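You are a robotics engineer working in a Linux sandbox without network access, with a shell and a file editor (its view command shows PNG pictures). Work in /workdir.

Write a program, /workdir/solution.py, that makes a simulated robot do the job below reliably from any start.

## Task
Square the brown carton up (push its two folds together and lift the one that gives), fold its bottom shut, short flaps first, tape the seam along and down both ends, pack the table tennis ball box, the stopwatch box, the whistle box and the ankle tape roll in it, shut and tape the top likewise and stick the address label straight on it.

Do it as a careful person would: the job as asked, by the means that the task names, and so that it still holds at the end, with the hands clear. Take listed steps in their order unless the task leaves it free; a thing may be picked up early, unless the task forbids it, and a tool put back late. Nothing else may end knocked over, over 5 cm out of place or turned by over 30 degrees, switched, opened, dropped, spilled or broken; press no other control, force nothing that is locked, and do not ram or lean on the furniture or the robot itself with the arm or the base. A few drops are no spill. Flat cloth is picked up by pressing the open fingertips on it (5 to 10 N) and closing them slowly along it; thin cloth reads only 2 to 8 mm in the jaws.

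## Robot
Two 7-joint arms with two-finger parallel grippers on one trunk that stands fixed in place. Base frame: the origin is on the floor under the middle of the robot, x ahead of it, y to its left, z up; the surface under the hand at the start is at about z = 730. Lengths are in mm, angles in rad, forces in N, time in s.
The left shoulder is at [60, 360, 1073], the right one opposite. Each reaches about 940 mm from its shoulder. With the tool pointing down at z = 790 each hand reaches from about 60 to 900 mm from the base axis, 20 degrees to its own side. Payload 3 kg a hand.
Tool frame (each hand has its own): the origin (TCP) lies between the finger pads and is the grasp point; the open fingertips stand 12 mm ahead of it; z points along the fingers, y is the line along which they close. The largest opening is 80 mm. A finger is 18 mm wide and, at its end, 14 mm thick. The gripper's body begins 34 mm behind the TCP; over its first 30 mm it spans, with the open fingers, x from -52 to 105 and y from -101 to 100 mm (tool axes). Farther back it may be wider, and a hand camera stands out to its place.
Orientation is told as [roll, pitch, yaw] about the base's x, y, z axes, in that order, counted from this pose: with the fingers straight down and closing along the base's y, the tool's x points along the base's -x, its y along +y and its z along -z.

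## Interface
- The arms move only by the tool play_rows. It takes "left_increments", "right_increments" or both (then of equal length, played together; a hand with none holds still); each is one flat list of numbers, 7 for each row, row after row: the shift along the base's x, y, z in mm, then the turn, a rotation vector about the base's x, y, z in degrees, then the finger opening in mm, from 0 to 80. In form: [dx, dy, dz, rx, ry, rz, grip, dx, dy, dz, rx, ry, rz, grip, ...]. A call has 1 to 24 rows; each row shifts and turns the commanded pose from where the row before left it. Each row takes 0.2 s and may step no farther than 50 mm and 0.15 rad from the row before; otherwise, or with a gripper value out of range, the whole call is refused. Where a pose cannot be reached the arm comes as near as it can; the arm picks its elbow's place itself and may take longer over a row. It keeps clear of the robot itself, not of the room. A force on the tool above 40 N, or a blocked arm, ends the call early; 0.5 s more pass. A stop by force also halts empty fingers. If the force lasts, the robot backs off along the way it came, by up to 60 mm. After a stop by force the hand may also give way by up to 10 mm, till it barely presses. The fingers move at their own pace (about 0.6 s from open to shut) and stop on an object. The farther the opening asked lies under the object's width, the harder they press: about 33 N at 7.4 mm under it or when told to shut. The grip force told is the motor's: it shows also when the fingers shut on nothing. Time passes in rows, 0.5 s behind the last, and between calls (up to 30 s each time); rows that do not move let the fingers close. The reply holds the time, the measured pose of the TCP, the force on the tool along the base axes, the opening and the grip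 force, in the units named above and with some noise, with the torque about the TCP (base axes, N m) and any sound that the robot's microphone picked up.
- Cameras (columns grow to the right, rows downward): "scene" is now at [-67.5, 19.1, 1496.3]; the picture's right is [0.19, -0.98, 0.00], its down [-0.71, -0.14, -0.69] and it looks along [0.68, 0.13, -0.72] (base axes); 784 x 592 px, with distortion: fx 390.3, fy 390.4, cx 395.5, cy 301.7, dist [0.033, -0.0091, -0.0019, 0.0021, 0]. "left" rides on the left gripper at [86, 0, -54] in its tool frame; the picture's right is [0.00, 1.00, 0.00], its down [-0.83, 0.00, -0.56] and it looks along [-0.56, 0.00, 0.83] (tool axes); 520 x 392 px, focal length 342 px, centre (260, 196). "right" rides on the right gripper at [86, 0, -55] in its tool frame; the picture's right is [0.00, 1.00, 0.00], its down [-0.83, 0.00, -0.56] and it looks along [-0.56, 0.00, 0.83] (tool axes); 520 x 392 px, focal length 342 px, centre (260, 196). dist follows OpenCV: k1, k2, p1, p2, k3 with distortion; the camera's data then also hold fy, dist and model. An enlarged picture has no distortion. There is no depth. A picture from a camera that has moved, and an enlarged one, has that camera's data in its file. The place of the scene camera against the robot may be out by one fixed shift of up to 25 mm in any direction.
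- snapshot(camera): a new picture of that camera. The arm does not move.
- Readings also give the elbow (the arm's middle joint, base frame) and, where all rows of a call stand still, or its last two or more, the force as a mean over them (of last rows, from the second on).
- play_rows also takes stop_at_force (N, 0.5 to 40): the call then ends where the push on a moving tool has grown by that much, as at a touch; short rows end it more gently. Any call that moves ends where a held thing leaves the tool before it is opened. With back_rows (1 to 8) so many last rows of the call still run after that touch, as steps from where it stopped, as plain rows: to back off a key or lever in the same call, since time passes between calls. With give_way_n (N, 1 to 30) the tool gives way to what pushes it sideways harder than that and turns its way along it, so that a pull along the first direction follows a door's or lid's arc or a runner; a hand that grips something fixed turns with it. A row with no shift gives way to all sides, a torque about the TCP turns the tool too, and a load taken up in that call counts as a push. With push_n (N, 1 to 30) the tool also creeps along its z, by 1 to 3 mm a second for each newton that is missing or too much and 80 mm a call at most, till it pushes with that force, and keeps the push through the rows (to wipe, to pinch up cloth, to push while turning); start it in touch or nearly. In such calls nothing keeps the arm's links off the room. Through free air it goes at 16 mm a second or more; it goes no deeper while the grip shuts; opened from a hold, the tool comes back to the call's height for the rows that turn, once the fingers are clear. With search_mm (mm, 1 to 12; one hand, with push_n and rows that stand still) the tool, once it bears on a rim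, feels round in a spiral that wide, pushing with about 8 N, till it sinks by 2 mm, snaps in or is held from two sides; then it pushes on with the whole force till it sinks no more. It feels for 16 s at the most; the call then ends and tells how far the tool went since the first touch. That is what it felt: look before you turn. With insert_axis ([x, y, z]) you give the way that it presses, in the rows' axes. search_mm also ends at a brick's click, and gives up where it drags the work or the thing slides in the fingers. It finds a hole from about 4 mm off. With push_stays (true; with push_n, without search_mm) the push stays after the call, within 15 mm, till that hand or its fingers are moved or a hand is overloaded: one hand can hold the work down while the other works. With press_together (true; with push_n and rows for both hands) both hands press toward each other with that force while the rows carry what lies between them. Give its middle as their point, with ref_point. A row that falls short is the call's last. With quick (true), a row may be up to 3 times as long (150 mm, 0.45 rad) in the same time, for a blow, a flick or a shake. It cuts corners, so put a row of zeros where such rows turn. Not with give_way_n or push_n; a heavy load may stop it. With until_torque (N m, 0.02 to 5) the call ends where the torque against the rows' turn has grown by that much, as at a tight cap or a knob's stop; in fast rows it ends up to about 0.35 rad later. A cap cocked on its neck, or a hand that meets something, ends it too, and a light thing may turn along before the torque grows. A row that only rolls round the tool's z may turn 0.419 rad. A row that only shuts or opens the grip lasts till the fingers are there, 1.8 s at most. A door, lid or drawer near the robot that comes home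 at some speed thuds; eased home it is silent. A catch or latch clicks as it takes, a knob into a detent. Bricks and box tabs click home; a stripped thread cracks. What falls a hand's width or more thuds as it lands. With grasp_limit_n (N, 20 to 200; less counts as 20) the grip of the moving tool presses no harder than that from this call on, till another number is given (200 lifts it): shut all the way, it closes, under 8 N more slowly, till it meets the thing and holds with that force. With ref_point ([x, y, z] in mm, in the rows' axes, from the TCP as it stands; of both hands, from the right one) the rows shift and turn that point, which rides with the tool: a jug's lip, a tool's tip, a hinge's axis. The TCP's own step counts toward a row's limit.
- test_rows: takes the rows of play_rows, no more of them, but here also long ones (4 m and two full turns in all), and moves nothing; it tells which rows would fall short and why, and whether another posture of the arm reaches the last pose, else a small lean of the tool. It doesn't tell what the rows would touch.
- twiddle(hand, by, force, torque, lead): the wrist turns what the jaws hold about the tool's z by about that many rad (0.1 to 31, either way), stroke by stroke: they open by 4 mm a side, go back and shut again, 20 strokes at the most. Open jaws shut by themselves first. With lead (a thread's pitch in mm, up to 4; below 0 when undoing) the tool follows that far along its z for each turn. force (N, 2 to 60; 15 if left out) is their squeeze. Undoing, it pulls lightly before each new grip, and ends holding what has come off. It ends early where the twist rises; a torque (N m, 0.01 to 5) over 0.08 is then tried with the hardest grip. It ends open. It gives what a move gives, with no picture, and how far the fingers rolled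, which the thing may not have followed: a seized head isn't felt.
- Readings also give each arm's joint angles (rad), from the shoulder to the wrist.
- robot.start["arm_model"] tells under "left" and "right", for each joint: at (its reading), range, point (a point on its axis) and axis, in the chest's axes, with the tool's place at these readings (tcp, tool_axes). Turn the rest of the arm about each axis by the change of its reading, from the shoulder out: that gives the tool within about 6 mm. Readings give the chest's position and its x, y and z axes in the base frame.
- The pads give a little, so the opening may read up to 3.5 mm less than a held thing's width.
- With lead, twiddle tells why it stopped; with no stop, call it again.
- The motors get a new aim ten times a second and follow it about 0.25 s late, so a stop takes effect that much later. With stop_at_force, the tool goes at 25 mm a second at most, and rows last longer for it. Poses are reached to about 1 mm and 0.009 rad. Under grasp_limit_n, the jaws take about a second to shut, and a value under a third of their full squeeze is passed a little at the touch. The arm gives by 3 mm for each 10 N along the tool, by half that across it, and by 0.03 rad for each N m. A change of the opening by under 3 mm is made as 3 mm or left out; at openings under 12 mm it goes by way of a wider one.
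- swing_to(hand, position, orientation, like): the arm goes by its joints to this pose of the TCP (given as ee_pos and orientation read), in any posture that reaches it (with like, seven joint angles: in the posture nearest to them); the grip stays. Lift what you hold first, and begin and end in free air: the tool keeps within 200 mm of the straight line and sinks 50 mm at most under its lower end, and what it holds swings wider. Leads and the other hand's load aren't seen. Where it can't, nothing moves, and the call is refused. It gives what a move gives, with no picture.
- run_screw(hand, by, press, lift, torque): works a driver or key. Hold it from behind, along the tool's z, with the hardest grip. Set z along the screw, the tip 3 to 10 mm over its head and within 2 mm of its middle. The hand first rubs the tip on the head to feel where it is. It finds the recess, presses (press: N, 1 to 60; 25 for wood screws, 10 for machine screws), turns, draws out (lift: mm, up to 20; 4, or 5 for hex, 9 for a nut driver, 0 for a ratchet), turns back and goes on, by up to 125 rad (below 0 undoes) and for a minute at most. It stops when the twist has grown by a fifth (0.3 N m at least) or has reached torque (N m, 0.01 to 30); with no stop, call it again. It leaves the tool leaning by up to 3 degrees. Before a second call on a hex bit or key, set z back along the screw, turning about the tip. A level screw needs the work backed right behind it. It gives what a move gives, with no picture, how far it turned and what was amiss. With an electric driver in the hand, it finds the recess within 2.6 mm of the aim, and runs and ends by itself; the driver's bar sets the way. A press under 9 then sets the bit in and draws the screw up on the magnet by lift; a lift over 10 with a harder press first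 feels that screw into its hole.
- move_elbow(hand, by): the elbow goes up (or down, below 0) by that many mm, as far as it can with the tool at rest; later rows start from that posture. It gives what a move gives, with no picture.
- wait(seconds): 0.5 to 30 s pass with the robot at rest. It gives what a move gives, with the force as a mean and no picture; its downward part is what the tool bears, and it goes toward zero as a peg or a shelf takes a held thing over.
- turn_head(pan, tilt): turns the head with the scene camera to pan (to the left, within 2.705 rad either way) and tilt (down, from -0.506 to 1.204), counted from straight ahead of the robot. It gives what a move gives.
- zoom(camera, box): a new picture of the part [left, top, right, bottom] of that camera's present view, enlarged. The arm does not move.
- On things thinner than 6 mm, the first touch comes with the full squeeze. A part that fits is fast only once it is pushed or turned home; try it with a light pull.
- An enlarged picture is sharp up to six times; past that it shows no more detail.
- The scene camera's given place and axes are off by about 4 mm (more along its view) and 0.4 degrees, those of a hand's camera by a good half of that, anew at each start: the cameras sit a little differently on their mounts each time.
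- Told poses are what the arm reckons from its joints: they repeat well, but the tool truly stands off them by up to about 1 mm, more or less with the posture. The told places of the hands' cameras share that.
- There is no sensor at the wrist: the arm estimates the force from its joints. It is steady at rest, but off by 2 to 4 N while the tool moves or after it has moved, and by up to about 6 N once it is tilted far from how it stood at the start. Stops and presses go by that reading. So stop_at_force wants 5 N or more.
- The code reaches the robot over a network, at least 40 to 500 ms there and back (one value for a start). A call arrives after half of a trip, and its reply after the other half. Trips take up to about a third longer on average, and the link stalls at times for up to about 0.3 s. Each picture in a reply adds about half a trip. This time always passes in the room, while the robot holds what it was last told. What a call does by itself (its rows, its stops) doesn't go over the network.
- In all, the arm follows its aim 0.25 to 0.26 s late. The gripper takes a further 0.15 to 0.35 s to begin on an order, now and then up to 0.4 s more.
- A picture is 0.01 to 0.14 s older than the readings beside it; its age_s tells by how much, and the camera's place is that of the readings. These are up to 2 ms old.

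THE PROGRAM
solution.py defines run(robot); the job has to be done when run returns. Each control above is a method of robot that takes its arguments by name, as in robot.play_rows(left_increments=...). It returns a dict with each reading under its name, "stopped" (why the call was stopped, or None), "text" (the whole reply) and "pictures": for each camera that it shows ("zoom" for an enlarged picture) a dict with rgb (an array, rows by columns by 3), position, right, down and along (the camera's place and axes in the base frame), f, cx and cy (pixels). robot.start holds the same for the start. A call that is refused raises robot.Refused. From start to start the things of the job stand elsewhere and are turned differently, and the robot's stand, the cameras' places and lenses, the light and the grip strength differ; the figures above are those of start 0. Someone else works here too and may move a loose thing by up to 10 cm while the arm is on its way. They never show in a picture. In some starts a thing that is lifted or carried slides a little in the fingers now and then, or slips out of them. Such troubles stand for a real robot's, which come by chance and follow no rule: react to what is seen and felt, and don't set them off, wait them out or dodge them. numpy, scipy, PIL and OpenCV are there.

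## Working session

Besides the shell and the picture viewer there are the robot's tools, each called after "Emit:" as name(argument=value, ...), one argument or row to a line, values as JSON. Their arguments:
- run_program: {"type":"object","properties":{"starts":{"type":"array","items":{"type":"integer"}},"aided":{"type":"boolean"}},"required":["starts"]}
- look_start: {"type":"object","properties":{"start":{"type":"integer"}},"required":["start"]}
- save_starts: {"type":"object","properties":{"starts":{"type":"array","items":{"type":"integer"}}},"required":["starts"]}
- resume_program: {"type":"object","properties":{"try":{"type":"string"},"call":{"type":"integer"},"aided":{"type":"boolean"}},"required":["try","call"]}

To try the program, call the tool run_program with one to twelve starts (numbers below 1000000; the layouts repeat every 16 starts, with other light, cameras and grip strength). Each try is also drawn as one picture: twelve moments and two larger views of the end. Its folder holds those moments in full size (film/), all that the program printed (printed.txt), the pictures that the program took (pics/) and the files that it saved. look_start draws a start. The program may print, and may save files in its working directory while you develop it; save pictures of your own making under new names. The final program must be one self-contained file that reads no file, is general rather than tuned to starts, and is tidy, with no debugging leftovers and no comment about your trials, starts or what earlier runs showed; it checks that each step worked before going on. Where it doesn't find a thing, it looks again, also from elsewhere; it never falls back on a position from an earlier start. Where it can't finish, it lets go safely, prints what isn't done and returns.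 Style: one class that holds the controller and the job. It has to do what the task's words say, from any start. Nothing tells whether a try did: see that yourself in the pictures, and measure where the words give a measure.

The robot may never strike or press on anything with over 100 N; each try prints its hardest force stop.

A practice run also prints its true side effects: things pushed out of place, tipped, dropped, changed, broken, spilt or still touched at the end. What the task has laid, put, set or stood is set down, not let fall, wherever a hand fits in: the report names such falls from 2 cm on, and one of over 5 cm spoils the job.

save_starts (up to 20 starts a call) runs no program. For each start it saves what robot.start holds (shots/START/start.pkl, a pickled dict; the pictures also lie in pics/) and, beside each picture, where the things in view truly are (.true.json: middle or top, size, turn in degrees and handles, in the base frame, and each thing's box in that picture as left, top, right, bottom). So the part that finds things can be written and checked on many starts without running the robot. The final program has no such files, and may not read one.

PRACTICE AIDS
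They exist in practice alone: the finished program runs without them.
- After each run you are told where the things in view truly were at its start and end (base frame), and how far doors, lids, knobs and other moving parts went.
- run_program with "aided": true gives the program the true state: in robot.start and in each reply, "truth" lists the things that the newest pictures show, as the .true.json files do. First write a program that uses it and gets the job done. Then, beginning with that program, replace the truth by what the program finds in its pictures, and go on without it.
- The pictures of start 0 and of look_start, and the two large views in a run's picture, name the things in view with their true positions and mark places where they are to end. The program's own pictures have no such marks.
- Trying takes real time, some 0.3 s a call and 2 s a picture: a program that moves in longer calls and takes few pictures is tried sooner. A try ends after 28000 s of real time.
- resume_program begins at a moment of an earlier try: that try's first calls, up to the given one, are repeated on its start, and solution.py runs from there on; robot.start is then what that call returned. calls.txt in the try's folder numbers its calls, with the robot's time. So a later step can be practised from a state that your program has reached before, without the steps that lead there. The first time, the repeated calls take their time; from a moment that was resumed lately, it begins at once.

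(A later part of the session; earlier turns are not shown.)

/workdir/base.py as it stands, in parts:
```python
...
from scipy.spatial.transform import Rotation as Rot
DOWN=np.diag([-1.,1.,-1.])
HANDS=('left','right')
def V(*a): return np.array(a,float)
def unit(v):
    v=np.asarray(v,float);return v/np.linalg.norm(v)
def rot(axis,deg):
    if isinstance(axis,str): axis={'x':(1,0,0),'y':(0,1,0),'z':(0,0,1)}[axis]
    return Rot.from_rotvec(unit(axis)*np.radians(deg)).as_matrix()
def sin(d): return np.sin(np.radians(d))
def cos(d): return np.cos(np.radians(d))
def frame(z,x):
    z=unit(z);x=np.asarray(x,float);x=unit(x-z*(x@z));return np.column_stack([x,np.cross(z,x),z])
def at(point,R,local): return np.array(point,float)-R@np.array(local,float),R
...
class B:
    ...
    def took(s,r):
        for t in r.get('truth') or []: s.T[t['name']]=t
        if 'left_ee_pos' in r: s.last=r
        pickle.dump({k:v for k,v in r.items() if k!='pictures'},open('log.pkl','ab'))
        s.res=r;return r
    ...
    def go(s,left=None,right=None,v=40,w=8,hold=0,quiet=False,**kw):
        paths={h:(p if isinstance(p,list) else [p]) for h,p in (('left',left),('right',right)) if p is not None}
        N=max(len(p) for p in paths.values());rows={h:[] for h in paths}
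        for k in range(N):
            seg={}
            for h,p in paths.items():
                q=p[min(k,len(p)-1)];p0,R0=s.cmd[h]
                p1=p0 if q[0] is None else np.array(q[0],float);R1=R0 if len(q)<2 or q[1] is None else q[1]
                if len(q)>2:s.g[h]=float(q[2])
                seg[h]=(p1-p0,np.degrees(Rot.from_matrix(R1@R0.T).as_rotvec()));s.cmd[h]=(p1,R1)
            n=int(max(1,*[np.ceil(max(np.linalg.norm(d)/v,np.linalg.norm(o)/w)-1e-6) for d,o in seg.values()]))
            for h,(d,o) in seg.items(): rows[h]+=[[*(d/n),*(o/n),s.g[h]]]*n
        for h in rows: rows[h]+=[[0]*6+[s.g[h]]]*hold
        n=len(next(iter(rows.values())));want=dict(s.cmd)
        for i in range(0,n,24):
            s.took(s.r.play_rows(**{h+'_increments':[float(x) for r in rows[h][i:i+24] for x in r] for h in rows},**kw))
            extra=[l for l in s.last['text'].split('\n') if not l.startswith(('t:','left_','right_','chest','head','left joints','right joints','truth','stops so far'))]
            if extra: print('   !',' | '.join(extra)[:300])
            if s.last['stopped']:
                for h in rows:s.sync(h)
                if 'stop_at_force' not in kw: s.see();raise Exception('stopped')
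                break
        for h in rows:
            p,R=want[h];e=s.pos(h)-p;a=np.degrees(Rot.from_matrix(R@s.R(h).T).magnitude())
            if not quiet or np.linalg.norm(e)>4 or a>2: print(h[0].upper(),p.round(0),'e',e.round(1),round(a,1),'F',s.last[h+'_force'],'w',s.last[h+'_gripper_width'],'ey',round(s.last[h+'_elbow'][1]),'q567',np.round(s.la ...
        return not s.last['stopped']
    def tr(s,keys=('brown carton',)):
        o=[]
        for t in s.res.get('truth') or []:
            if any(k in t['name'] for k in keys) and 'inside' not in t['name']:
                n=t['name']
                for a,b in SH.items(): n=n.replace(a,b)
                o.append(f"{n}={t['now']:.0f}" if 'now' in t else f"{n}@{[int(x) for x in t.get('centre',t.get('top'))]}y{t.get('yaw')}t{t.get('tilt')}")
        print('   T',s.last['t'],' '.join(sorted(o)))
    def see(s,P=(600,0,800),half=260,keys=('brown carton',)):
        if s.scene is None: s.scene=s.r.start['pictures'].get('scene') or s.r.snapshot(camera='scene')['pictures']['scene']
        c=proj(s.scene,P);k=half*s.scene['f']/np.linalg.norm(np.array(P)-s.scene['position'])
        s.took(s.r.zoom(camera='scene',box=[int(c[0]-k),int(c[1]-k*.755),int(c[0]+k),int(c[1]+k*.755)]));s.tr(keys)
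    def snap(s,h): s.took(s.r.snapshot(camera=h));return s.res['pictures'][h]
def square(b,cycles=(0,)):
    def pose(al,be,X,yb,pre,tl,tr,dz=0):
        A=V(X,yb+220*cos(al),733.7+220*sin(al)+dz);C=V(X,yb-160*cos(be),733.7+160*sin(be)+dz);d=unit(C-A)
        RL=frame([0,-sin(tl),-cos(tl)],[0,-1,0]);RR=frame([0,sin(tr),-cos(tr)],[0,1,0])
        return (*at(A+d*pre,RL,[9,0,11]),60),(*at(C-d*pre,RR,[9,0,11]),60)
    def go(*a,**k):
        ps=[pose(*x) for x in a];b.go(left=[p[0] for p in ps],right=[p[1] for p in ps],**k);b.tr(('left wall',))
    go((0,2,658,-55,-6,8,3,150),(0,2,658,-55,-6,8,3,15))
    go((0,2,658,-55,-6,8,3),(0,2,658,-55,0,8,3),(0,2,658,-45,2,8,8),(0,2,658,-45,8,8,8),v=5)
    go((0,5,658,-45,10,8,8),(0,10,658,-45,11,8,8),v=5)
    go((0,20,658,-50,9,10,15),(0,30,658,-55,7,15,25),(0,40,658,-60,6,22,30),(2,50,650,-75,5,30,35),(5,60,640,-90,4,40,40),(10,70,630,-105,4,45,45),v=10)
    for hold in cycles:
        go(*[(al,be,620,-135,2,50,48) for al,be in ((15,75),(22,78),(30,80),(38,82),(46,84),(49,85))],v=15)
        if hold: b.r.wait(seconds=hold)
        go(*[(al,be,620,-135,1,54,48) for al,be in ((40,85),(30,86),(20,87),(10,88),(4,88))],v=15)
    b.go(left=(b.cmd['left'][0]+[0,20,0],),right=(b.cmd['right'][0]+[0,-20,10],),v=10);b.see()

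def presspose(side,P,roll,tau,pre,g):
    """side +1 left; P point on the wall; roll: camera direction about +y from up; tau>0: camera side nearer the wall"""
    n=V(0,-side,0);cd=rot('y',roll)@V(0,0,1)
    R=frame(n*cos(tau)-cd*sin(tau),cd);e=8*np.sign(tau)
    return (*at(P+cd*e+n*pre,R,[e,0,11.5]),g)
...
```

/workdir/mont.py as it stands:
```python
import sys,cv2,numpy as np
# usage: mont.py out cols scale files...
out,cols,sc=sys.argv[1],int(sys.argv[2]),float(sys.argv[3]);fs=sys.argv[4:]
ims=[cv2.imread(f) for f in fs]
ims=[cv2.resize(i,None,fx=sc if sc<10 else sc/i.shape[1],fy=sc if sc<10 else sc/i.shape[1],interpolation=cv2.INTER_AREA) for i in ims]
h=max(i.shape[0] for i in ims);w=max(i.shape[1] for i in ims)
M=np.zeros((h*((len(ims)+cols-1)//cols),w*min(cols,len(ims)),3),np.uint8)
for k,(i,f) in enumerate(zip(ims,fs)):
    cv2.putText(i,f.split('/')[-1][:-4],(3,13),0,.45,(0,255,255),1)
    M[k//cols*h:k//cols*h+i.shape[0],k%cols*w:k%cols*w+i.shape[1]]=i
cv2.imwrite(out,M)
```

Emit:
run_program(
  starts=[1],
  aided=true,
)

```text
start 1: the program ran to its end; ended at 39 s after 23 calls; force stops 0; side effects: none; picture: runs/010_start1/film.png
truly, at the start (base frame, mm): brown carton middle [658.0, 55.0, 732.0], turned -90.0 degrees; table tennis ball box middle [514.0, 314.0, 761.0], turned 95.0 degrees; brown carton inside top [613.0, 55.0, 813.0], turned -90.0 degrees; stopwatch box middle [590.0, 366.0, 755.0], turned 95.0 degrees; whistle box middle [595.0, 256.0, 754.0], turned 95.0 degrees; ankle tape roll middle [666.0, 293.0, 759.0], turned 95.0 degrees; address label middle [797.0, 295.0, 805.0], turned -90.0 degrees; gear board middle [589.0, 321.0, 735.0], turned 95.0 degrees; brown carton back bottom flap middle [567.0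, -105.0, 741.0], turned to 0.0 degrees (shut 90.0, open 0.0); brown carton right bottom flap middle [571.0, -135.0, 735.0], turned to -0.0 degrees (shut 90.0, open 0.0); brown carton back wall middle [658.0, -105.0, 741.0], turned to 178.0 degrees (shut 90.0, open 0.0); brown carton front bottom flap middle [567.0, 55.0, 732.0], turned to 0.0 degrees (shut 90.0, open 0.0); brown carton left bottom flap middle [571.0, 85.0, 738.0], turned to 0.0 degrees (shut 90.0, open 0.0); brown carton back top flap middle [749.0, -105.0, 741.0], turned to 0.0 degrees (shut 90.0, open 0.0); brown carton left wall middle [658.0, 85.0, 738.0], turned to 2.0 degrees (shut 90.0, open 0.0); red tape gun middle [661.0, -335.0, 769.0], turned 0.0 degrees
truly, at the end (base frame, mm): brown carton middle [664.0, 96.0, 732.0], turned -90.0 degrees; table tennis ball box middle [514.0, 314.0, 761.0], turned 95.0 degrees; brown carton inside top [620.0, 96.0, 813.0], turned -90.0 degrees; stopwatch box middle [590.0, 366.0, 755.0], turned 95.0 degrees; whistle box middle [595.0, 256.0, 754.0], turned 95.0 degrees; ankle tape roll middle [666.0, 293.0, 759.0], turned 95.0 degrees; address label middle [797.0, 295.0, 805.0], turned -90.0 degrees; brown carton left wall middle [664.0, 148.0, 789.0], turned to 42.3 degrees (shut 90.0, open 0.0); brown carton left top flap middle [752.0, 148.0, 789.0], turned to -0.0 degrees (shut 90.0, open 0.0); brown carton back wall middle [665.0, -22.0, 843.0], turned to 137.7 degrees (shut 90.0, open 0.0); brown carton left bottom flap middle [577.0, 148.0, 789.0], turned to 0.0 degrees (shut 90.0, open 0.0); brown carton right wall middle [665.0, -75.0, 786.0], turned to 42.3 degrees (shut 90.0, open 0.0); brown carton back top flap middle [756.0, -22.0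, 843.0], turned to 0.0 degrees (shut 90.0, open 0.0); brown carton back bottom flap middle [573.0, -23.0, 843.0], turned to 0.0 degrees (shut 90.0, open 0.0); brown carton right top flap middle [752.0, -74.0, 786.0], turned to 0.4 degrees (shut 90.0, open 0.0); brown carton right bottom flap middle [577.0, -75.0, 786.0], turned to -0.0 degrees (shut 90.0, open 0.0)
truly, parts that move: brown carton back bottom flap turns from 90 (shut) to 0 (open) degrees: 0 at the start, 0 to 0 on the way, 0 at the end; brown carton right bottom flap turns from 90 (shut) to 0 (open) degrees: -0 at the start, -0 to -0 on the way, -0 at the end; brown carton back wall turns from 90 (shut) to 0 (open) degrees: 178 at the start, 45 to 178 on the way, 137.7 at the end; brown carton front bottom flap turns from 90 (shut) to 0 (open) degrees: 0 at the start, 0 to 0.2 on the way, 0.1 at the end; brown carton left bottom flap turns from 90 (shut) to 0 (open) degrees: 0 at the start, 0 to 0 on the way, 0 at the end; brown carton back top flap turns from 90 (shut) to 0 (open) degrees: 0 at the start, 0 to 0 on the way, 0 at the end; brown carton left wall turns from 90 (shut) to 0 (open) degrees: 2 at the start, 2 to 135 on the way, 42.3 at the end; brown carton left top flap turns from 90 (shut) to 0 (open) degrees: 0 at the start, 0 to 0 on the way, -0 at the end

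R [ 618. -199.  921.] e [ 0.4  0.6 -0.1] 0.2 F [1.6, 0.4, 0.2] w 40.0 ey -420 q567 [ 1.6  0.9 -0.3]
   T 26.6 C@[622, -23, 732]y-90.0t0 bB=0 bT=0 bW=106 lB=0 lT=0 lW=74 rB=-0 rT=-0 rW=74
L [618.  95. 861.] e [ 0.1 -0.  -1.6] 0.1 F [0.6, -2.2, 0.7] w 40.0 ey 357 q567 [ 1.9  0.8 -0.4]
R [ 618. -189.  861.] e [-0.1  0.4  0.3] 0.2 F [2.6, -0.1, 0.5] w 40.0 ey -434 q567 [ 1.6  0.8 -0.4]
   T 27.6 C@[631, 57, 732]y-92.0t0 bB=0 bW=138 fB=0 lB=0 lT=0 lW=42 rB=-0 rT=-0 rW=42
L [618.  75. 861.] e [ 2.5  9.8 -2.2] 1.1 F [-0.9, 16.2, 1.3] w 39.8 ey 352 q567 [ 1.9  0.8 -0.4]
R [ 618. -169.  861.] e [ 0.4 -8.3 -0.1] 0.7 F [1.1, -16.9, -0.3] w 40.0 ey -429 q567 [ 1.7  0.8 -0.4]
   T 29.0 C@[633, 62, 732]y-92.0t0 bB=0 bW=136 fB=0 lB=0 lT=0 lW=44 rB=-0 rT=-0 rW=44
   T 29.0 C@[633, 62, 732]y-92.0t0 bB=0 bW=136 fB=0 lB=0 lT=0 lW=44 rB=-0 rT=-0 rW=44
L [653.  89. 930.] e [ 2.2  6.  -1.2] 0.3 F [-0.9, 5.6, -1.9] w 40.0 ey 352 q567 [1.2 1.  0.9]
R [ 653. -156.  930.] e [ 0.8 -5.1 -0.6] 0.3 F [1.3, -11.9, -0.3] w 40.0 ey -401 q567 [1.1 1.  0.9]
   T 32.0 C@[605, 9, 774]y-90.0t20 bB=0 bT=0 bW=105 lB=0 lT=0 lW=75 rB=-0 rT=-0 rW=75
   T 32.0 C@[605, 9, 774]y-90.0t20 bB=0 bT=0 bW=105 lB=0 lT=0 lW=75 rB=-0 rT=-0 rW=75
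L [669. 102. 873.] e [ 2.3  5.8 -0.6] 1.0 F [0.8, 6.4, 4.2] w 39.8 ey 360 q567 [1.  1.4 1.6]
R [ 669. -142.  873.] e [ 1.7 -5.  -0.4] 0.8 F [1.3, -12.4, 1.5] w 40.0 ey -401 q567 [0.9 1.4 1.7]
   T 34.9 C@[665, 87, 732]y-90.0t0 bB=0 bT=0 bW=133 lB=0 lT=-0 lW=47 rB=-0 rT=0 rW=47
L [669. 102. 865.] e [ 3.2  5.6 -0.4] 0.9 F [-2.0, 6.2, 5.5] w 39.8 ey 360 q567 [1.  1.4 1.6]
R [ 669. -142.  865.] e [ 1.7 -5.6 -0.5] 1.0 F [1.7, -11.6, 0.9] w 40.0 ey -401 q567 [0.9 1.3 1.7]
   T 35.7 C@[666, 94, 732]y-90.0t0 bT=0 bW=137 fT=1 lB=0 lT=-0 lW=43 rB=-0 rT=0 rW=43
   T 35.7 C@[666, 94, 732]y-90.0t0 bT=0 bW=137 fT=1 lB=0 lT=-0 lW=43 rB=-0 rT=0 rW=43
L [669. 127. 865.] e [ 0.8 -0.2 -1.2] 0.3 F [-1.0, -5.6, 1.4] w 40.0 ey 368 q567 [1.  1.4 1.6]
R [ 669. -167.  865.] e [-0.1  0.3  0.5] 0.3 F [1.5, 0.4, -0.6] w 40.0 ey -409 q567 [0.9 1.4 1.6]
   T 37.4 C@[664, 96, 732]y-90.0t0 bW=138 fB=0 fT=1 lB=0 lT=-0 lW=42 rB=-0 rT=0 rW=42
L [669. 137. 965.] e [ 0.2 -0.1 -2.2] 0.3 F [0.0, -2.6, -0.3] w 40.0 ey 373 q567 [1.  1.5 1.7]
R [ 669. -177.  965.] e [ 0.8  0.4 -0.1] 0.1 F [1.7, -1.8, -1.2] w 40.0 ey -413 q567 [0.9 1.5 1.7]
   T 38.6 C@[664, 96, 732]y-90.0t0 bB=0 bT=0 bW=138 lB=0 lT=-0 lW=42 rB=-0 rT=0 rW=42
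   T 38.6 C@[664, 96, 732]y-90.0t0 bB=0 bT=0 bW=138 lB=0 lT=-0 lW=42 rB=-0 rT=0 rW=42
```

```bash
cd /workdir; grep -v '^   T' runs/010_start1/printed.txt | sed -n 1,20p | sed 's/ e .* ey/ ey/' | paste - -; python3 mont.py v/m.png 3 .66 $(ls runs/010_start1/pics/*zoom.png | sed -n '1,3p')
```

```text
L [658. 181. 758.] ey 306 q567 [0.1 0.5 1.7]	R [ 658. -230.  765.] ey -292 q567 [0.2 0.5 1.6]
L [658. 177. 743.] ey 304 q567 [0.1 0.5 1.7]	R [ 658. -207.  749.] ey -299 q567 [0.3 0.5 1.6]
L [658. 174. 744.] ey 303 q567 [0.1 0.5 1.7]	R [ 658. -202.  770.] ey -300 q567 [0.3 0.5 1.6]
L [630. 122. 775.] ey 440 q567 [0.5 0.4 1.1]	R [ 630. -170.  884.] ey -380 q567 [0.9 0.8 1. ]
L [620.  22. 900.] ey 411 q567 [0.6 0.4 1.3]	R [ 620. -161.  894.] ey -382 q567 [1.  0.8 0.9]
L [620.  98. 749.] ey 471 q567 [0.6 0.4 1. ]	R [ 620. -154.  894.] ey -384 q567 [1.  0.8 1. ]
L [620. 118. 749.] ey 476 q567 [0.6 0.4 1. ]	R [ 620. -174.  904.] ey -387 q567 [1.  0.8 1. ]
L [620. 138. 849.] ey 486 q567 [0.6 0.5 1.1]	R [ 620. -194.  924.] ey -389 q567 [0.9 0.8 1. ]
[296.0, 353.0, 1298.9] 23.6	[246.0, -389.1, 1340.0] 24.6
L [618. 105. 921.] ey 357 q567 [ 1.8  0.8 -0.3]	R [ 618. -199.  921.] ey -420 q567 [ 1.6  0.9 -0.3]
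```

View /workdir/v/m.png

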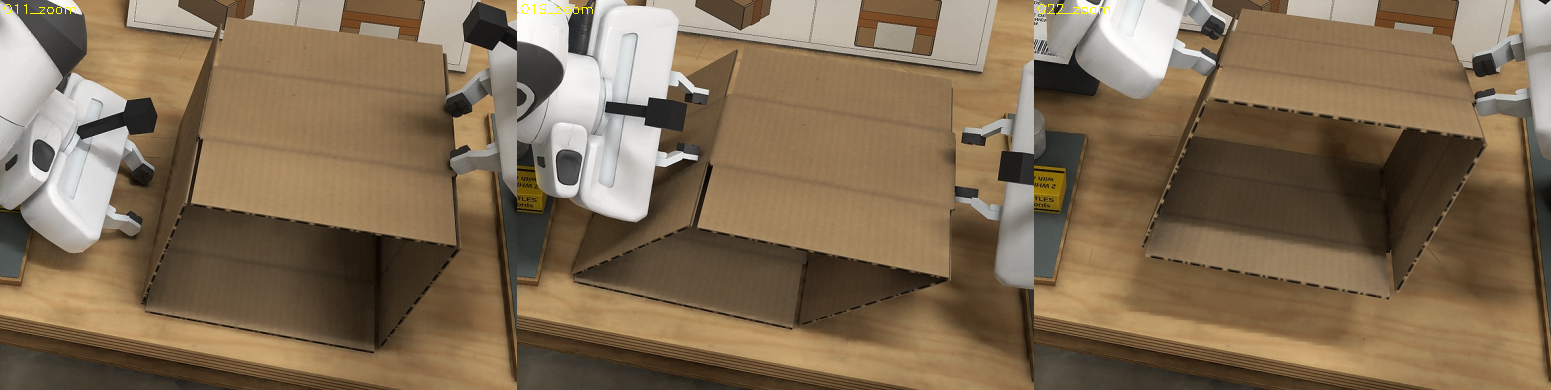

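```bash
cd /workdir
python3 - <<'E'
s=open('base.py').read()
s=s[:s.index('def square(')]+s[s.index('def presspose'):]
s+='''
def square(b,X0=658,Y0=-25,X=650,Y=-25):
    G=26;OFF=-20
    def hands(A,C,pre,tl,tr,M=np.eye(3)):
        d=unit(C-A)
        RL=M@frame([0,-sin(tl),-cos(tl)],[0,-1,1]);RR=M@frame([0,sin(tr),-cos(tr)],[0,1,1])
        return (*at(A+d*pre,RL,[9,0,11]),G),(*at(C-d*pre,RR,[9,0,11]),G)
    def pose(al,be,pre,tl,tr,dz=0,dy=10):
        A=V(0,220*cos(al),220*sin(al));C=V(0,-160*cos(be),160*sin(be));o=V(X0+OFF,Y0+dy-(A[1]+C[1])/2,733.7+dz)
        return hands(A+o,C+o,pre,tl,tr)
    def go(ps,**k):
        b.go(left=[p[0] for p in ps],right=[p[1] for p in ps],**k);b.tr(('left wall',))
        if b.last['left_elbow'][1]>420:b.took(b.r.move_elbow(hand='left',by=100))
    go([pose(0,2,-6,8,3,150,0),pose(0,2,-6,8,3,15,0)],quiet=True)
    go([pose(0,2,-6,8,3,0,0),pose(0,2,0,8,3,0,0),pose(0,2,2,8,8),pose(0,2,8,8,8),pose(0,5,10,8,8),pose(0,10,11,8,8)],v=5)
    go([pose(*x) for x in ((0,20,9,10,15),(0,30,7,15,25),(0,40,6,22,30),(2,50,5,30,35),(5,60,4,40,40),(10,70,4,45,45))],v=10)
    go([pose(al,be,3,t,t) for al,be,t in ((15,75,48),(22,78,52),(30,81,56),(38,85,60),(46.6,88.4,64))],v=12)
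    def rolled(a,z,pre=4,t=75,th=135):
        M=rot('y',a);c=V(X0+OFF+(X-X0-OFF)*a/90,Y+10,730+z);h=V(0,110*sin(th),-80-110*cos(th))
        return hands(c+M@h,c-M@h,pre,t,t,M)
    go([rolled(a,12+163.5*cos(a)+150.5*sin(a),t=64+a/6) for a in range(0,46,9)],v=20);b.see()
    go([rolled(a,12+163.5*cos(a)+150.5*sin(a),t=64+a/6) for a in range(54,91,9)]+[rolled(90,151,t=79)],v=15);b.see()
    for th in (125,115,105,95,85):
        go([rolled(90,151,0,79,th)],v=10)
    go([rolled(90,151,-8,79,85)],v=10);b.see()
    b.go(left=(b.cmd['left'][0]+[0,15,150],),right=(b.cmd['right'][0]+[-30,-15,150],));b.see()
'''
open('base.py','w').write(s)
E
cat base.py > solution.py; cat >> solution.py <<'E'
def run(robot):
    b=B(robot)
    square(b,X=620)
E
```

```text
(no output)
```

Emit:
run_program(
  starts=[1],
  aided=true,
)

```text
start 1: the program ran to its end; ended at 29 s after 18 calls; force stops 0; side effects: parcel is still touched; parcel left is still touched; parcel right bottom is still touched; picture: runs/011_start1/film.png
truly, at the start (base frame, mm): brown carton middle [658.0, 55.0, 732.0], turned -90.0 degrees; table tennis ball box middle [514.0, 314.0, 761.0], turned 95.0 degrees; brown carton inside top [613.0, 55.0, 813.0], turned -90.0 degrees; stopwatch box middle [590.0, 366.0, 755.0], turned 95.0 degrees; whistle box middle [595.0, 256.0, 754.0], turned 95.0 degrees; ankle tape roll middle [666.0, 293.0, 759.0], turned 95.0 degrees; address label middle [797.0, 295.0, 805.0], turned -90.0 degrees; gear board middle [589.0, 321.0, 735.0], turned 95.0 degrees; brown carton back bottom flap middle [567.0, -105.0, 741.0], turned to 0.0 degrees (shut 90.0, open 0.0); brown carton right bottom flap middle [571.0, -135.0, 735.0], turned to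 -0.0 degrees (shut 90.0, open 0.0); brown carton back wall middle [658.0, -105.0, 741.0], turned to 178.0 degrees (shut 90.0, open 0.0); brown carton front bottom flap middle [567.0, 55.0, 732.0], turned to 0.0 degrees (shut 90.0, open 0.0); brown carton left bottom flap middle [571.0, 85.0, 738.0], turned to 0.0 degrees (shut 90.0, open 0.0); brown carton back top flap middle [749.0, -105.0, 741.0], turned to 0.0 degrees (shut 90.0, open 0.0); brown carton left wall middle [658.0, 85.0, 738.0], turned to 2.0 degrees (shut 90.0, open 0.0); red tape gun middle [661.0, -335.0, 769.0], turned 0.0 degrees
truly, at the end (base frame, mm): brown carton middle [521.0, -13.0, 901.0], turned -119.0 degrees; table tennis ball box middle [514.0, 314.0, 761.0], turned 95.0 degrees; stopwatch box middle [590.0, 366.0, 755.0], turned 95.0 degrees; whistle box middle [595.0, 256.0, 754.0], turned 95.0 degrees; ankle tape roll middle [666.0, 293.0, 759.0], turned 95.0 degrees; address label middle [797.0, 295.0, 805.0], turned -90.0 degrees; brown carton right wall middle [549.0, -100.0, 887.0], turned to 126.7 degrees (shut 90.0, open 0.0); brown carton left wall middle [655.0, 94.0, 921.0], turned to 126.7 degrees (shut 90.0, open 0.0); brown carton right bottom flap middle [548.0, -114.0, 973.0], turned to -0.0 degrees (shut 90.0, open 0.0); brown carton left bottom flap middle [653.0, 79.0, 1008.0], turned to 0.0 degrees (shut 90.0, open 0.0); brown carton back wall middle [683.0, 7.0, 907.0], turned to 53.3 degrees (shut 90.0, open 0.0); brown carton right top flap middle [551.0, -85.0, 801.0], turned to -0.0 degrees (shut 90.0, open 0.0); brown carton left top flap middle [656.0, 108.0, 835.0], turned to 0.0 degrees (shut 90.0, open 0.0); brown carton front bottom flap middle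 [520.0, -28.0, 991.0], turned to 0.2 degrees (shut 90.0, open 0.0); brown carton back bottom flap middle [681.0, -8.0, 997.0], turned to 0.0 degrees (shut 90.0, open 0.0); brown carton front top flap middle [523.0, 2.0, 811.0], turned to 0.0 degrees (shut 90.0, open 0.0)
truly, parts that move: brown carton back bottom flap turns from 90 (shut) to 0 (open) degrees: 0 at the start, 0 to 0 on the way, 0 at the end; brown carton right bottom flap turns from 90 (shut) to 0 (open) degrees: -0 at the start, -0 to -0 on the way, -0 at the end; brown carton back wall turns from 90 (shut) to 0 (open) degrees: 178 at the start, 45 to 178 on the way, 53.3 at the end; brown carton front bottom flap turns from 90 (shut) to 0 (open) degrees: 0 at the start, 0 to 0.2 on the way, 0.2 at the end; brown carton left bottom flap turns from 90 (shut) to 0 (open) degrees: 0 at the start, 0 to 0 on the way, 0 at the end; brown carton back top flap turns from 90 (shut) to 0 (open) degrees: 0 at the start, 0 to 0 on the way, 0 at the end; brown carton left wall turns from 90 (shut) to 0 (open) degrees: 2 at the start, 2 to 135 on the way, 126.7 at the end; brown carton left top flap turns from 90 (shut) to 0 (open) degrees: 0 at the start, 0 to 0 on the way, 0 at the end
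5 1.6 2.1]
R [ 630. -118.  881.] e [-11.    9.1  23.4] 4.6 F [2.8, -7.8, 0.0] w 25.8 ey -301 q567 [1.6 1.8 2.1]
   T 23.9 lW=135
   ! right hand out of reach, approached as far as the arm can: row 1 (row 1: joint 7 at its end (1 is at the shoulder); short by 7.0 mm and 0.0 rad)
L [580.  97. 881.] e [ 20.3 -15.4  23.7] 5.1 F [-0.2, -0.6, 0.7] w 26.3 ey 315 q567 [1.5 1.6 2. ]
R [ 647. -127.  881.] e [-27.   21.   23.5] 4.5 F [2.5, -3.1, -1.5] w 25.8 ey -305 q567 [1.6 1.7 2.1]
   T 24.7 lW=135
   ! right hand out of reach, approached as far as the arm can: row 1 (row 1: joint 7 at its end (1 is at the shoulder); short by 8.0 mm and 0.0 rad)
L [562. 104. 881.] e [ 28.7 -19.   24.2] 5.1 F [0.3, -1.4, -1.1] w 26.3 ey 317 q567 [1.5 1.6 2. ]
R [ 665. -134.  881.] e [-42.8  26.4  23.4] 4.9 F [1.1, -2.4, -0.8] w 25.8 ey -305 q567 [1.6 1.7 2.1]
   T 25.5 lW=133
   ! right hand out of reach, approached as far as the arm can: row 1 (row 1: joint 7 at its end (1 is at the shoulder); short by 8.0 mm and 0.0 rad)
L [543. 107. 881.] e [ 38.6 -20.9  24. ] 5.1 F [0.9, -1.7, 0.7] w 26.3 ey 317 q567 [1.5 1.6 2. ]
R [ 684. -137.  881.] e [-59.5  29.6  23. ] 4.9 F [0.8, -2.1, -0.7] w 25.8 ey -306 q567 [1.6 1.7 2.1]
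   T 26.4 lW=132
   ! right hand out of reach, approached as far as the arm can: row 1 (row 1: joint 7 at its end (1 is at the shoulder); short by 8.0 mm and 0.0 rad)
L [524. 107. 881.] e [ 48.3 -21.   23.4] 5.1 F [1.2, -2.0, 0.8] w 26.3 ey 317 q567 [1.5 1.6 2. ]
R [ 703. -137.  881.] e [-76.5  29.3  23.1] 4.9 F [1.0, -1.7, -0.6] w 25.8 ey -306 q567 [1.6 1.7 2.1]
   T 27.2 lW=131
   ! right hand out of reach, approached as far as the arm can: row 1 (row 1: joint 7 at its end (1 is at the shoulder); short by 3.0 mm and 0.0 rad)
L [519. 113. 881.] e [ 47.9 -20.3  24.1] 5.1 F [-0.9, -1.9, -0.1] w 26.3 ey 320 q567 [1.5 1.6 2. ]
R [ 708. -143.  881.] e [-78.6  32.   24. ] 5.3 F [2.4, -0.8, -0.7] w 25.8 ey -312 q567 [1.5 1.7 2.1]
   T 28.0 lW=126
   T 28.0 C@[523, -19, 877]y-117.0t87 bB=0 bW=54 fB=0 lB=0 lT=0 lW=126 rB=-0 rT=-0 rW=126
   ! right hand out of reach, approached as far as the arm can: row 1 (row 1: joint 7 at its end (1 is at the shoulder); short by 31.0 mm and 0.0 rad)
L [ 519.  128. 1031.] e [ 48.4 -31.7 -89. ] 5.1 F [-0.9, -2.4, 1.0] w 26.3 ey 325 q567 [1.5 1.6 2. ]
R [ 678. -158. 1031.] e [ -49.8   45.8 -119.7] 5.9 F [2.5, -1.6, -0.4] w 25.8 ey -313 q567 [1.5 1.7 2.1]
   T 29.1 C@[521, -13, 901]y-119.0t94 bB=0 bW=53 fB=0 lB=0 lT=0 lW=127 rB=-0 rT=-0 rW=127
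```

```bash
cd /workdir
python3 - <<'E'
s=open('base.py').read()
s=s[:s.index('def square(')]
s=s.replace("if s.last['stopped']:","if s.last['stopped'] or 'out of reach' in s.last['text']:")
s=s.replace("DOWN=np.diag","def print(*a): open('out.txt','a').write(' '.join(map(str,a))+'\\n')\nDOWN=np.diag",1)
s+='''
def align(b,c0,yaw0,c1):
    def both(s,gap,z):
        M=rot('z',yaw0*(1-s));c=c0+(c1-c0)*s
        return [(V(*c,742+z)+M@V(k*(140+gap),-35,0),M@DOWN,80) for k in (1,-1)]
    def go(ps,**k): b.go(left=[p[0] for p in ps],right=[p[1] for p in ps],**k)
    go([both(0,12,150),both(0,12,20)],quiet=True);go([both(0,12,4),both(0,-1.5,4)],v=8)
    go([both(s,-1.5,4) for s in np.linspace(0,1,8)],v=15);go([both(1,8,4),both(1,8,150)]);b.see()
def square(b,X0=615,Y0=-20,X=620,Y=-20):
    G=26;OFF=-20
    def hands(A,C,pre,tl,tr,M=np.eye(3)):
        d=unit(C-A)
        RL=M@frame([0,-sin(tl),-cos(tl)],[0,1,-1]);RR=M@frame([0,sin(tr),-cos(tr)],[0,-1,-1])
        return (*at(A+d*pre,RL,[-9,0,11]),G),(*at(C-d*pre,RR,[-9,0,11]),G)
    def pose(al,be,pre,tl,tr,dz=0):
        A=V(0,220*cos(al),220*sin(al));C=V(0,-160*cos(be),160*sin(be));o=V(X0+OFF,Y0-(A[1]+C[1])/2,733.7+dz)
        return hands(A+o,C+o,pre,tl,tr)
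    def go(ps,**k):
        b.go(left=[p[0] for p in ps],right=[p[1] for p in ps],**k);b.tr(('left wall',))
        if b.last['left_elbow'][1]>420:b.took(b.r.move_elbow(hand='left',by=100))
    go([pose(0,2,-6,6,6,150),pose(0,2,-6,6,6,15)],quiet=True)
    go([pose(0,2,-6,6,6),pose(0,2,8,6,6),pose(0,5,10,6,6),pose(0,10,11,6,6)],v=5)
    go([pose(*x) for x in ((0,20,9,6,12),(0,30,7,6,20),(0,40,6,6,25),(3,48,5,10,30),(8,56,4,20,35),(14,64,4,32,42))],v=10)
    go([pose(al,be,3,t,t) for al,be,t in ((19,71,42),(24,76,50),(30,81,56),(38,85,60),(46.6,88.4,64))],v=12)
    def rolled(a,z,pre=4,t=75,th=135):
        M=rot('y',a);c=V(X0+OFF+(X-X0-OFF)*a/90,Y,730+z);h=V(0,110*sin(th),-80-110*cos(th))
        return hands(c+M@h,c-M@h,pre,t,t,M)
    go([rolled(a,12+163.5*cos(a)+150.5*sin(a),t=64+a/6) for a in range(0,46,9)],v=20);b.see()
    go([rolled(a,12+163.5*cos(a)+150.5*sin(a),t=64+a/6) for a in range(54,91,9)]+[rolled(90,151,t=79)],v=15);b.see()
    for th in (125,115,105,95,85):
        go([rolled(90,151,0,79,th)],v=10)
    go([rolled(90,151,-8,79,85)],v=10);b.see()
    b.go(left=(b.cmd['left'][0]+[0,15,150],),right=(b.cmd['right'][0]+[-10,-15,150],));b.see()
'''
open('base.py','w').write(s)
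E
cat base.py > solution.py; cat >> solution.py <<'E'
def run(robot):
    b=B(robot)
    align(b,V(658,-25),0,V(615,-20))
    square(b)
E
```

```text
(no output)
```

Emit:
run_program(
  starts=[1],
  aided=true,
)

```text
start 1: the program crashed; ended at 4 s after 2 calls; force stops 0; side effects: none; picture: runs/012_start1/film.png
truly, at the start (base frame, mm): brown carton middle [658.0, 55.0, 732.0], turned -90.0 degrees; table tennis ball box middle [514.0, 314.0, 761.0], turned 95.0 degrees; brown carton inside top [613.0, 55.0, 813.0], turned -90.0 degrees; stopwatch box middle [590.0, 366.0, 755.0], turned 95.0 degrees; whistle box middle [595.0, 256.0, 754.0], turned 95.0 degrees; ankle tape roll middle [666.0, 293.0, 759.0], turned 95.0 degrees; address label middle [797.0, 295.0, 805.0], turned -90.0 degrees; gear board middle [589.0, 321.0, 735.0], turned 95.0 degrees; brown carton back bottom flap middle [567.0, -105.0, 741.0], turned to 0.0 degrees (shut 90.0, open 0.0); brown carton right bottom flap middle [571.0, -135.0, 735.0], turned to -0.0 degrees (shut 90.0, open 0.0); brown carton back wall middle [658.0, -105.0, 741.0], turned to 178.0 degrees (shut 90.0, open 0.0); brown carton front bottom flap middle [567.0, 55.0, 732.0], turned to 0.0 degrees (shut 90.0, open 0.0); brown carton left bottom flap middle [571.0, 85.0, 738.0], turned to 0.0 degrees (shut 90.0, open 0.0); brown carton back top flap middle [749.0, -105.0, 741.0], turned to 0.0 degrees (shut 90.0, open 0.0); brown carton left wall middle [658.0, 85.0, 738.0], turned to 2.0 degrees (shut 90.0, open 0.0); red tape gun middle [661.0, -335.0, 769.0], turned 0.0 degrees
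truly, at the end (base frame, mm): brown carton middle [658.0, 55.0, 732.0], turned -90.0 degrees; table tennis ball box middle [514.0, 314.0, 761.0], turned 95.0 degrees; brown carton inside top [613.0, 55.0, 813.0], turned -90.0 degrees; stopwatch box middle [590.0, 366.0, 755.0], turned 95.0 degrees; whistle box middle [595.0, 256.0, 754.0], turned 95.0 degrees; ankle tape roll middle [666.0, 293.0, 759.0], turned 95.0 degrees; address label middle [797.0, 295.0, 805.0], turned -90.0 degrees; brown carton back bottom flap middle [567.0, -105.0, 741.0], turned to 0.0 degrees (shut 90.0, open 0.0); brown carton back top flap middle [749.0, -105.0, 741.0], turned to 0.0 degrees (shut 90.0, open 0.0); brown carton front top flap middle [749.0, 55.0, 732.0], turned to 0.0 degrees (shut 90.0, open 0.0); brown carton right bottom flap middle [571.0, -135.0, 735.0], turned to -0.0 degrees (shut 90.0, open 0.0); brown carton left top flap middle [745.0, 85.0, 738.0], turned to 0.0 degrees (shut 90.0, open 0.0); brown carton front bottom flap middle [567.0, 55.0, 732.0], turned to 0.0 degrees (shut 90.0, open 0.0); brown carton back wall middle [658.0, -105.0, 741.0], turned to 178.0 degrees (shut 90.0, open 0.0); brown carton left wall middle [658.0, 85.0, 738.0], turned to 2.0 degrees (shut 90.0, open 0.0); brown carton left bottom flap middle [571.0, 85.0, 738.0], turned to 0.0 degrees (shut 90.0, open 0.0)
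truly, parts that move: brown carton back bottom flap turns from 90 (shut) to 0 (open) degrees: 0 at the start, 0 to 0 on the way, 0 at the end; brown carton right bottom flap turns from 90 (shut) to 0 (open) degrees: -0 at the start, -0 to -0 on the way, -0 at the end; brown carton back wall turns from 90 (shut) to 0 (open) degrees: 178 at the start, 178 to 178 on the way, 178 at the end; brown carton front bottom flap turns from 90 (shut) to 0 (open) degrees: 0 at the start, 0 to 0 on the way, 0 at the end; brown carton left bottom flap turns from 90 (shut) to 0 (open) degrees: 0 at the start, 0 to 0 on the way, 0 at the end; brown carton back top flap turns from 90 (shut) to 0 (open) degrees: 0 at the start, 0 to 0 on the way, 0 at the end; brown carton left wall turns from 90 (shut) to 0 (open) degrees: 2 at the start, 2 to 2 on the way, 2 at the end; brown carton front top flap turns from 90 (shut) to 0 (open) degrees: 0 at the start, 0 to 0 on the way, 0 at the end
Traceback (most recent call last):
  File "solution.py", line 137, in run
    align(b,V(658,-25),0,V(615,-20))
    ~~~~~^^^^^^^^^^^^^^^^^^^^^^^^^^^
  File "solution.py", line 108, in align
    go([both(0,12,150),both(0,12,20)],quiet=True);go([both(0,12,4),both(0,-1.5,4)],v=8)
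    ~~^^^^^^^^^^^^^^^^^^^^^^^^^^^^^^^^^^^^^^^^^^^
  File "solution.py", line 107, in go
    def go(ps,**k): b.go(left=[p[0] for p in ps],right=[p[1] for p in ps],**k)
                    ~~~~^^^^^^^^^^^^^^^^^^^^^^^^^^^^^^^^^^^^^^^^^^^^^^^^^^^^^^
  File "solution.py", line 65, in go
    if 'stop_at_force' not in kw: s.see();raise Exception('stopped')
                                          ^^^^^^^^^^^^^^^^^^^^^^^^^^
Exception: stopped
```

```bash
cd /workdir; D=$(ls -d runs/*|tail -1); cut -c1-120 $D/out.txt | tail -36; python3 mont.py v/m.png 4 .5 $(ls $D/pics/*zoom.png | tail -4)
```

```text
   ! left hand out of reach, approached as far as the arm can: row 13 (row 13: the arm is stretched; short by 22.0 mm an
   T 3.4 C@[658, 55, 732]y-90.0t0 bB=0 bT=0 bW=178 fB=0 fT=0 lB=0 lT=0 lW=2 rB=-0
```

View /workdir/v/m.png

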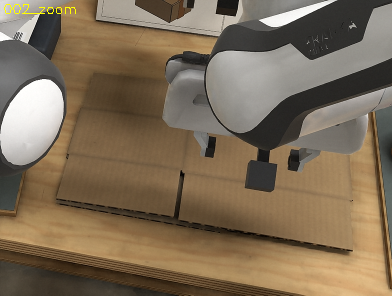

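```bash
cd /workdir
python3 - <<'E'
s=open('base.py').read()
i=s.index('def align(');j=s.index('def square(')
s=s[:i]+'''def align(b,c0,yaw0,c1,yaw1=0):
    def both(s,z):
        M=rot('z',(yaw1-yaw0)*(s-.5));c=c0+(c1-c0)*s
        return [(V(*c,752+z-k)+M@V(0,k*134,0),DOWN,0) for k in (1,-1)]
    def go(ps,**k): b.go(left=[p[0] for p in ps],right=[p[1] for p in ps],**k)
    go([both(0,100),both(0,15)],quiet=True);go([both(0,-4)],v=8)
    go([both(s,-4) for s in np.linspace(0,1,8)],v=15);go([both(1,100)]);b.see(keys=('carton',))
'''+s[j:]
open('base.py','w').write(s)
E
cat base.py > solution.py; cat >> solution.py <<'E'
def run(robot):
    b=B(robot)
    align(b,V(658,-25),0,V(640,-20),15)
    align(b,V(640,-20),15,V(615,-20))
    c=b.T['brown carton']['centre'];print(b.T['brown carton'])
    square(b,c[0],c[1]-80)
E
```

```text
(no output)
```

Emit:
run_program(
  starts=[1],
  aided=true,
)

```text
start 1: the program ran to its end; ended at 44 s after 28 calls; force stops 0; side effects: none; picture: runs/013_start1/film.png
truly, at the start (base frame, mm): brown carton middle [658.0, 55.0, 732.0], turned -90.0 degrees; table tennis ball box middle [514.0, 314.0, 761.0], turned 95.0 degrees; brown carton inside top [613.0, 55.0, 813.0], turned -90.0 degrees; stopwatch box middle [590.0, 366.0, 755.0], turned 95.0 degrees; whistle box middle [595.0, 256.0, 754.0], turned 95.0 degrees; ankle tape roll middle [666.0, 293.0, 759.0], turned 95.0 degrees; address label middle [797.0, 295.0, 805.0], turned -90.0 degrees; gear board middle [589.0, 321.0, 735.0], turned 95.0 degrees; brown carton back bottom flap middle [567.0, -105.0, 741.0], turned to 0.0 degrees (shut 90.0, open 0.0); brown carton right bottom flap middle [571.0, -135.0, 735.0], turned to -0.0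 degrees (shut 90.0, open 0.0); brown carton back wall middle [658.0, -105.0, 741.0], turned to 178.0 degrees (shut 90.0, open 0.0); brown carton front bottom flap middle [567.0, 55.0, 732.0], turned to 0.0 degrees (shut 90.0, open 0.0); brown carton left bottom flap middle [571.0, 85.0, 738.0], turned to 0.0 degrees (shut 90.0, open 0.0); brown carton back top flap middle [749.0, -105.0, 741.0], turned to 0.0 degrees (shut 90.0, open 0.0); brown carton left wall middle [658.0, 85.0, 738.0], turned to 2.0 degrees (shut 90.0, open 0.0); red tape gun middle [661.0, -335.0, 769.0], turned 0.0 degrees
truly, at the end (base frame, mm): brown carton middle [523.0, -22.0, 861.0], turned -94.0 degrees; table tennis ball box middle [514.0, 314.0, 761.0], turned 95.0 degrees; stopwatch box middle [590.0, 366.0, 755.0], turned 95.0 degrees; whistle box middle [595.0, 256.0, 754.0], turned 95.0 degrees; ankle tape roll middle [666.0, 293.0, 759.0], turned 95.0 degrees; address label middle [797.0, 295.0, 805.0], turned -90.0 degrees; brown carton left bottom flap middle [614.0, 91.0, 949.0], turned to 0.0 degrees (shut 90.0, open 0.0); brown carton right bottom flap middle [597.0, -132.0, 949.0], turned to -0.0 degrees (shut 90.0, open 0.0); brown carton back bottom flap middle [687.0, -20.0, 953.0], turned to 0.0 degrees (shut 90.0, open 0.0); brown carton front bottom flap middle [524.0, -22.0, 953.0], turned to 0.0 degrees (shut 90.0, open 0.0); brown carton left wall middle [614.0, 91.0, 861.0], turned to 95.2 degrees (shut 90.0, open 0.0); brown carton right wall middle [597.0, -132.0, 861.0], turned to 95.2 degrees (shut 90.0, open 0.0); brown carton back wall middle [687.0, -20.0, 861.0], turned to 84.8 degrees (shut 90.0, open 0.0); brown carton left top flap middle [614.0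, 91.0, 774.0], turned to 0.0 degrees (shut 90.0, open 0.0); brown carton right top flap middle [597.0, -132.0, 774.0], turned to -0.0 degrees (shut 90.0, open 0.0); brown carton back top flap middle [687.0, -20.0, 770.0], turned to 0.0 degrees (shut 90.0, open 0.0)
truly, parts that move: brown carton back bottom flap turns from 90 (shut) to 0 (open) degrees: 0 at the start, 0 to 0 on the way, 0 at the end; brown carton right bottom flap turns from 90 (shut) to 0 (open) degrees: -0 at the start, -0 to -0 on the way, -0 at the end; brown carton back wall turns from 90 (shut) to 0 (open) degrees: 178 at the start, 45 to 178 on the way, 84.8 at the end; brown carton front bottom flap turns from 90 (shut) to 0 (open) degrees: 0 at the start, 0 to 0 on the way, 0 at the end; brown carton left bottom flap turns from 90 (shut) to 0 (open) degrees: 0 at the start, 0 to 0 on the way, 0 at the end; brown carton back top flap turns from 90 (shut) to 0 (open) degrees: 0 at the start, 0 to 0 on the way, 0 at the end; brown carton left wall turns from 90 (shut) to 0 (open) degrees: 2 at the start, 2 to 135 on the way, 95.2 at the end; brown carton left top flap turns from 90 (shut) to 0 (open) degrees: 0 at the start, 0 to 0 on the way, 0 at the end
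```

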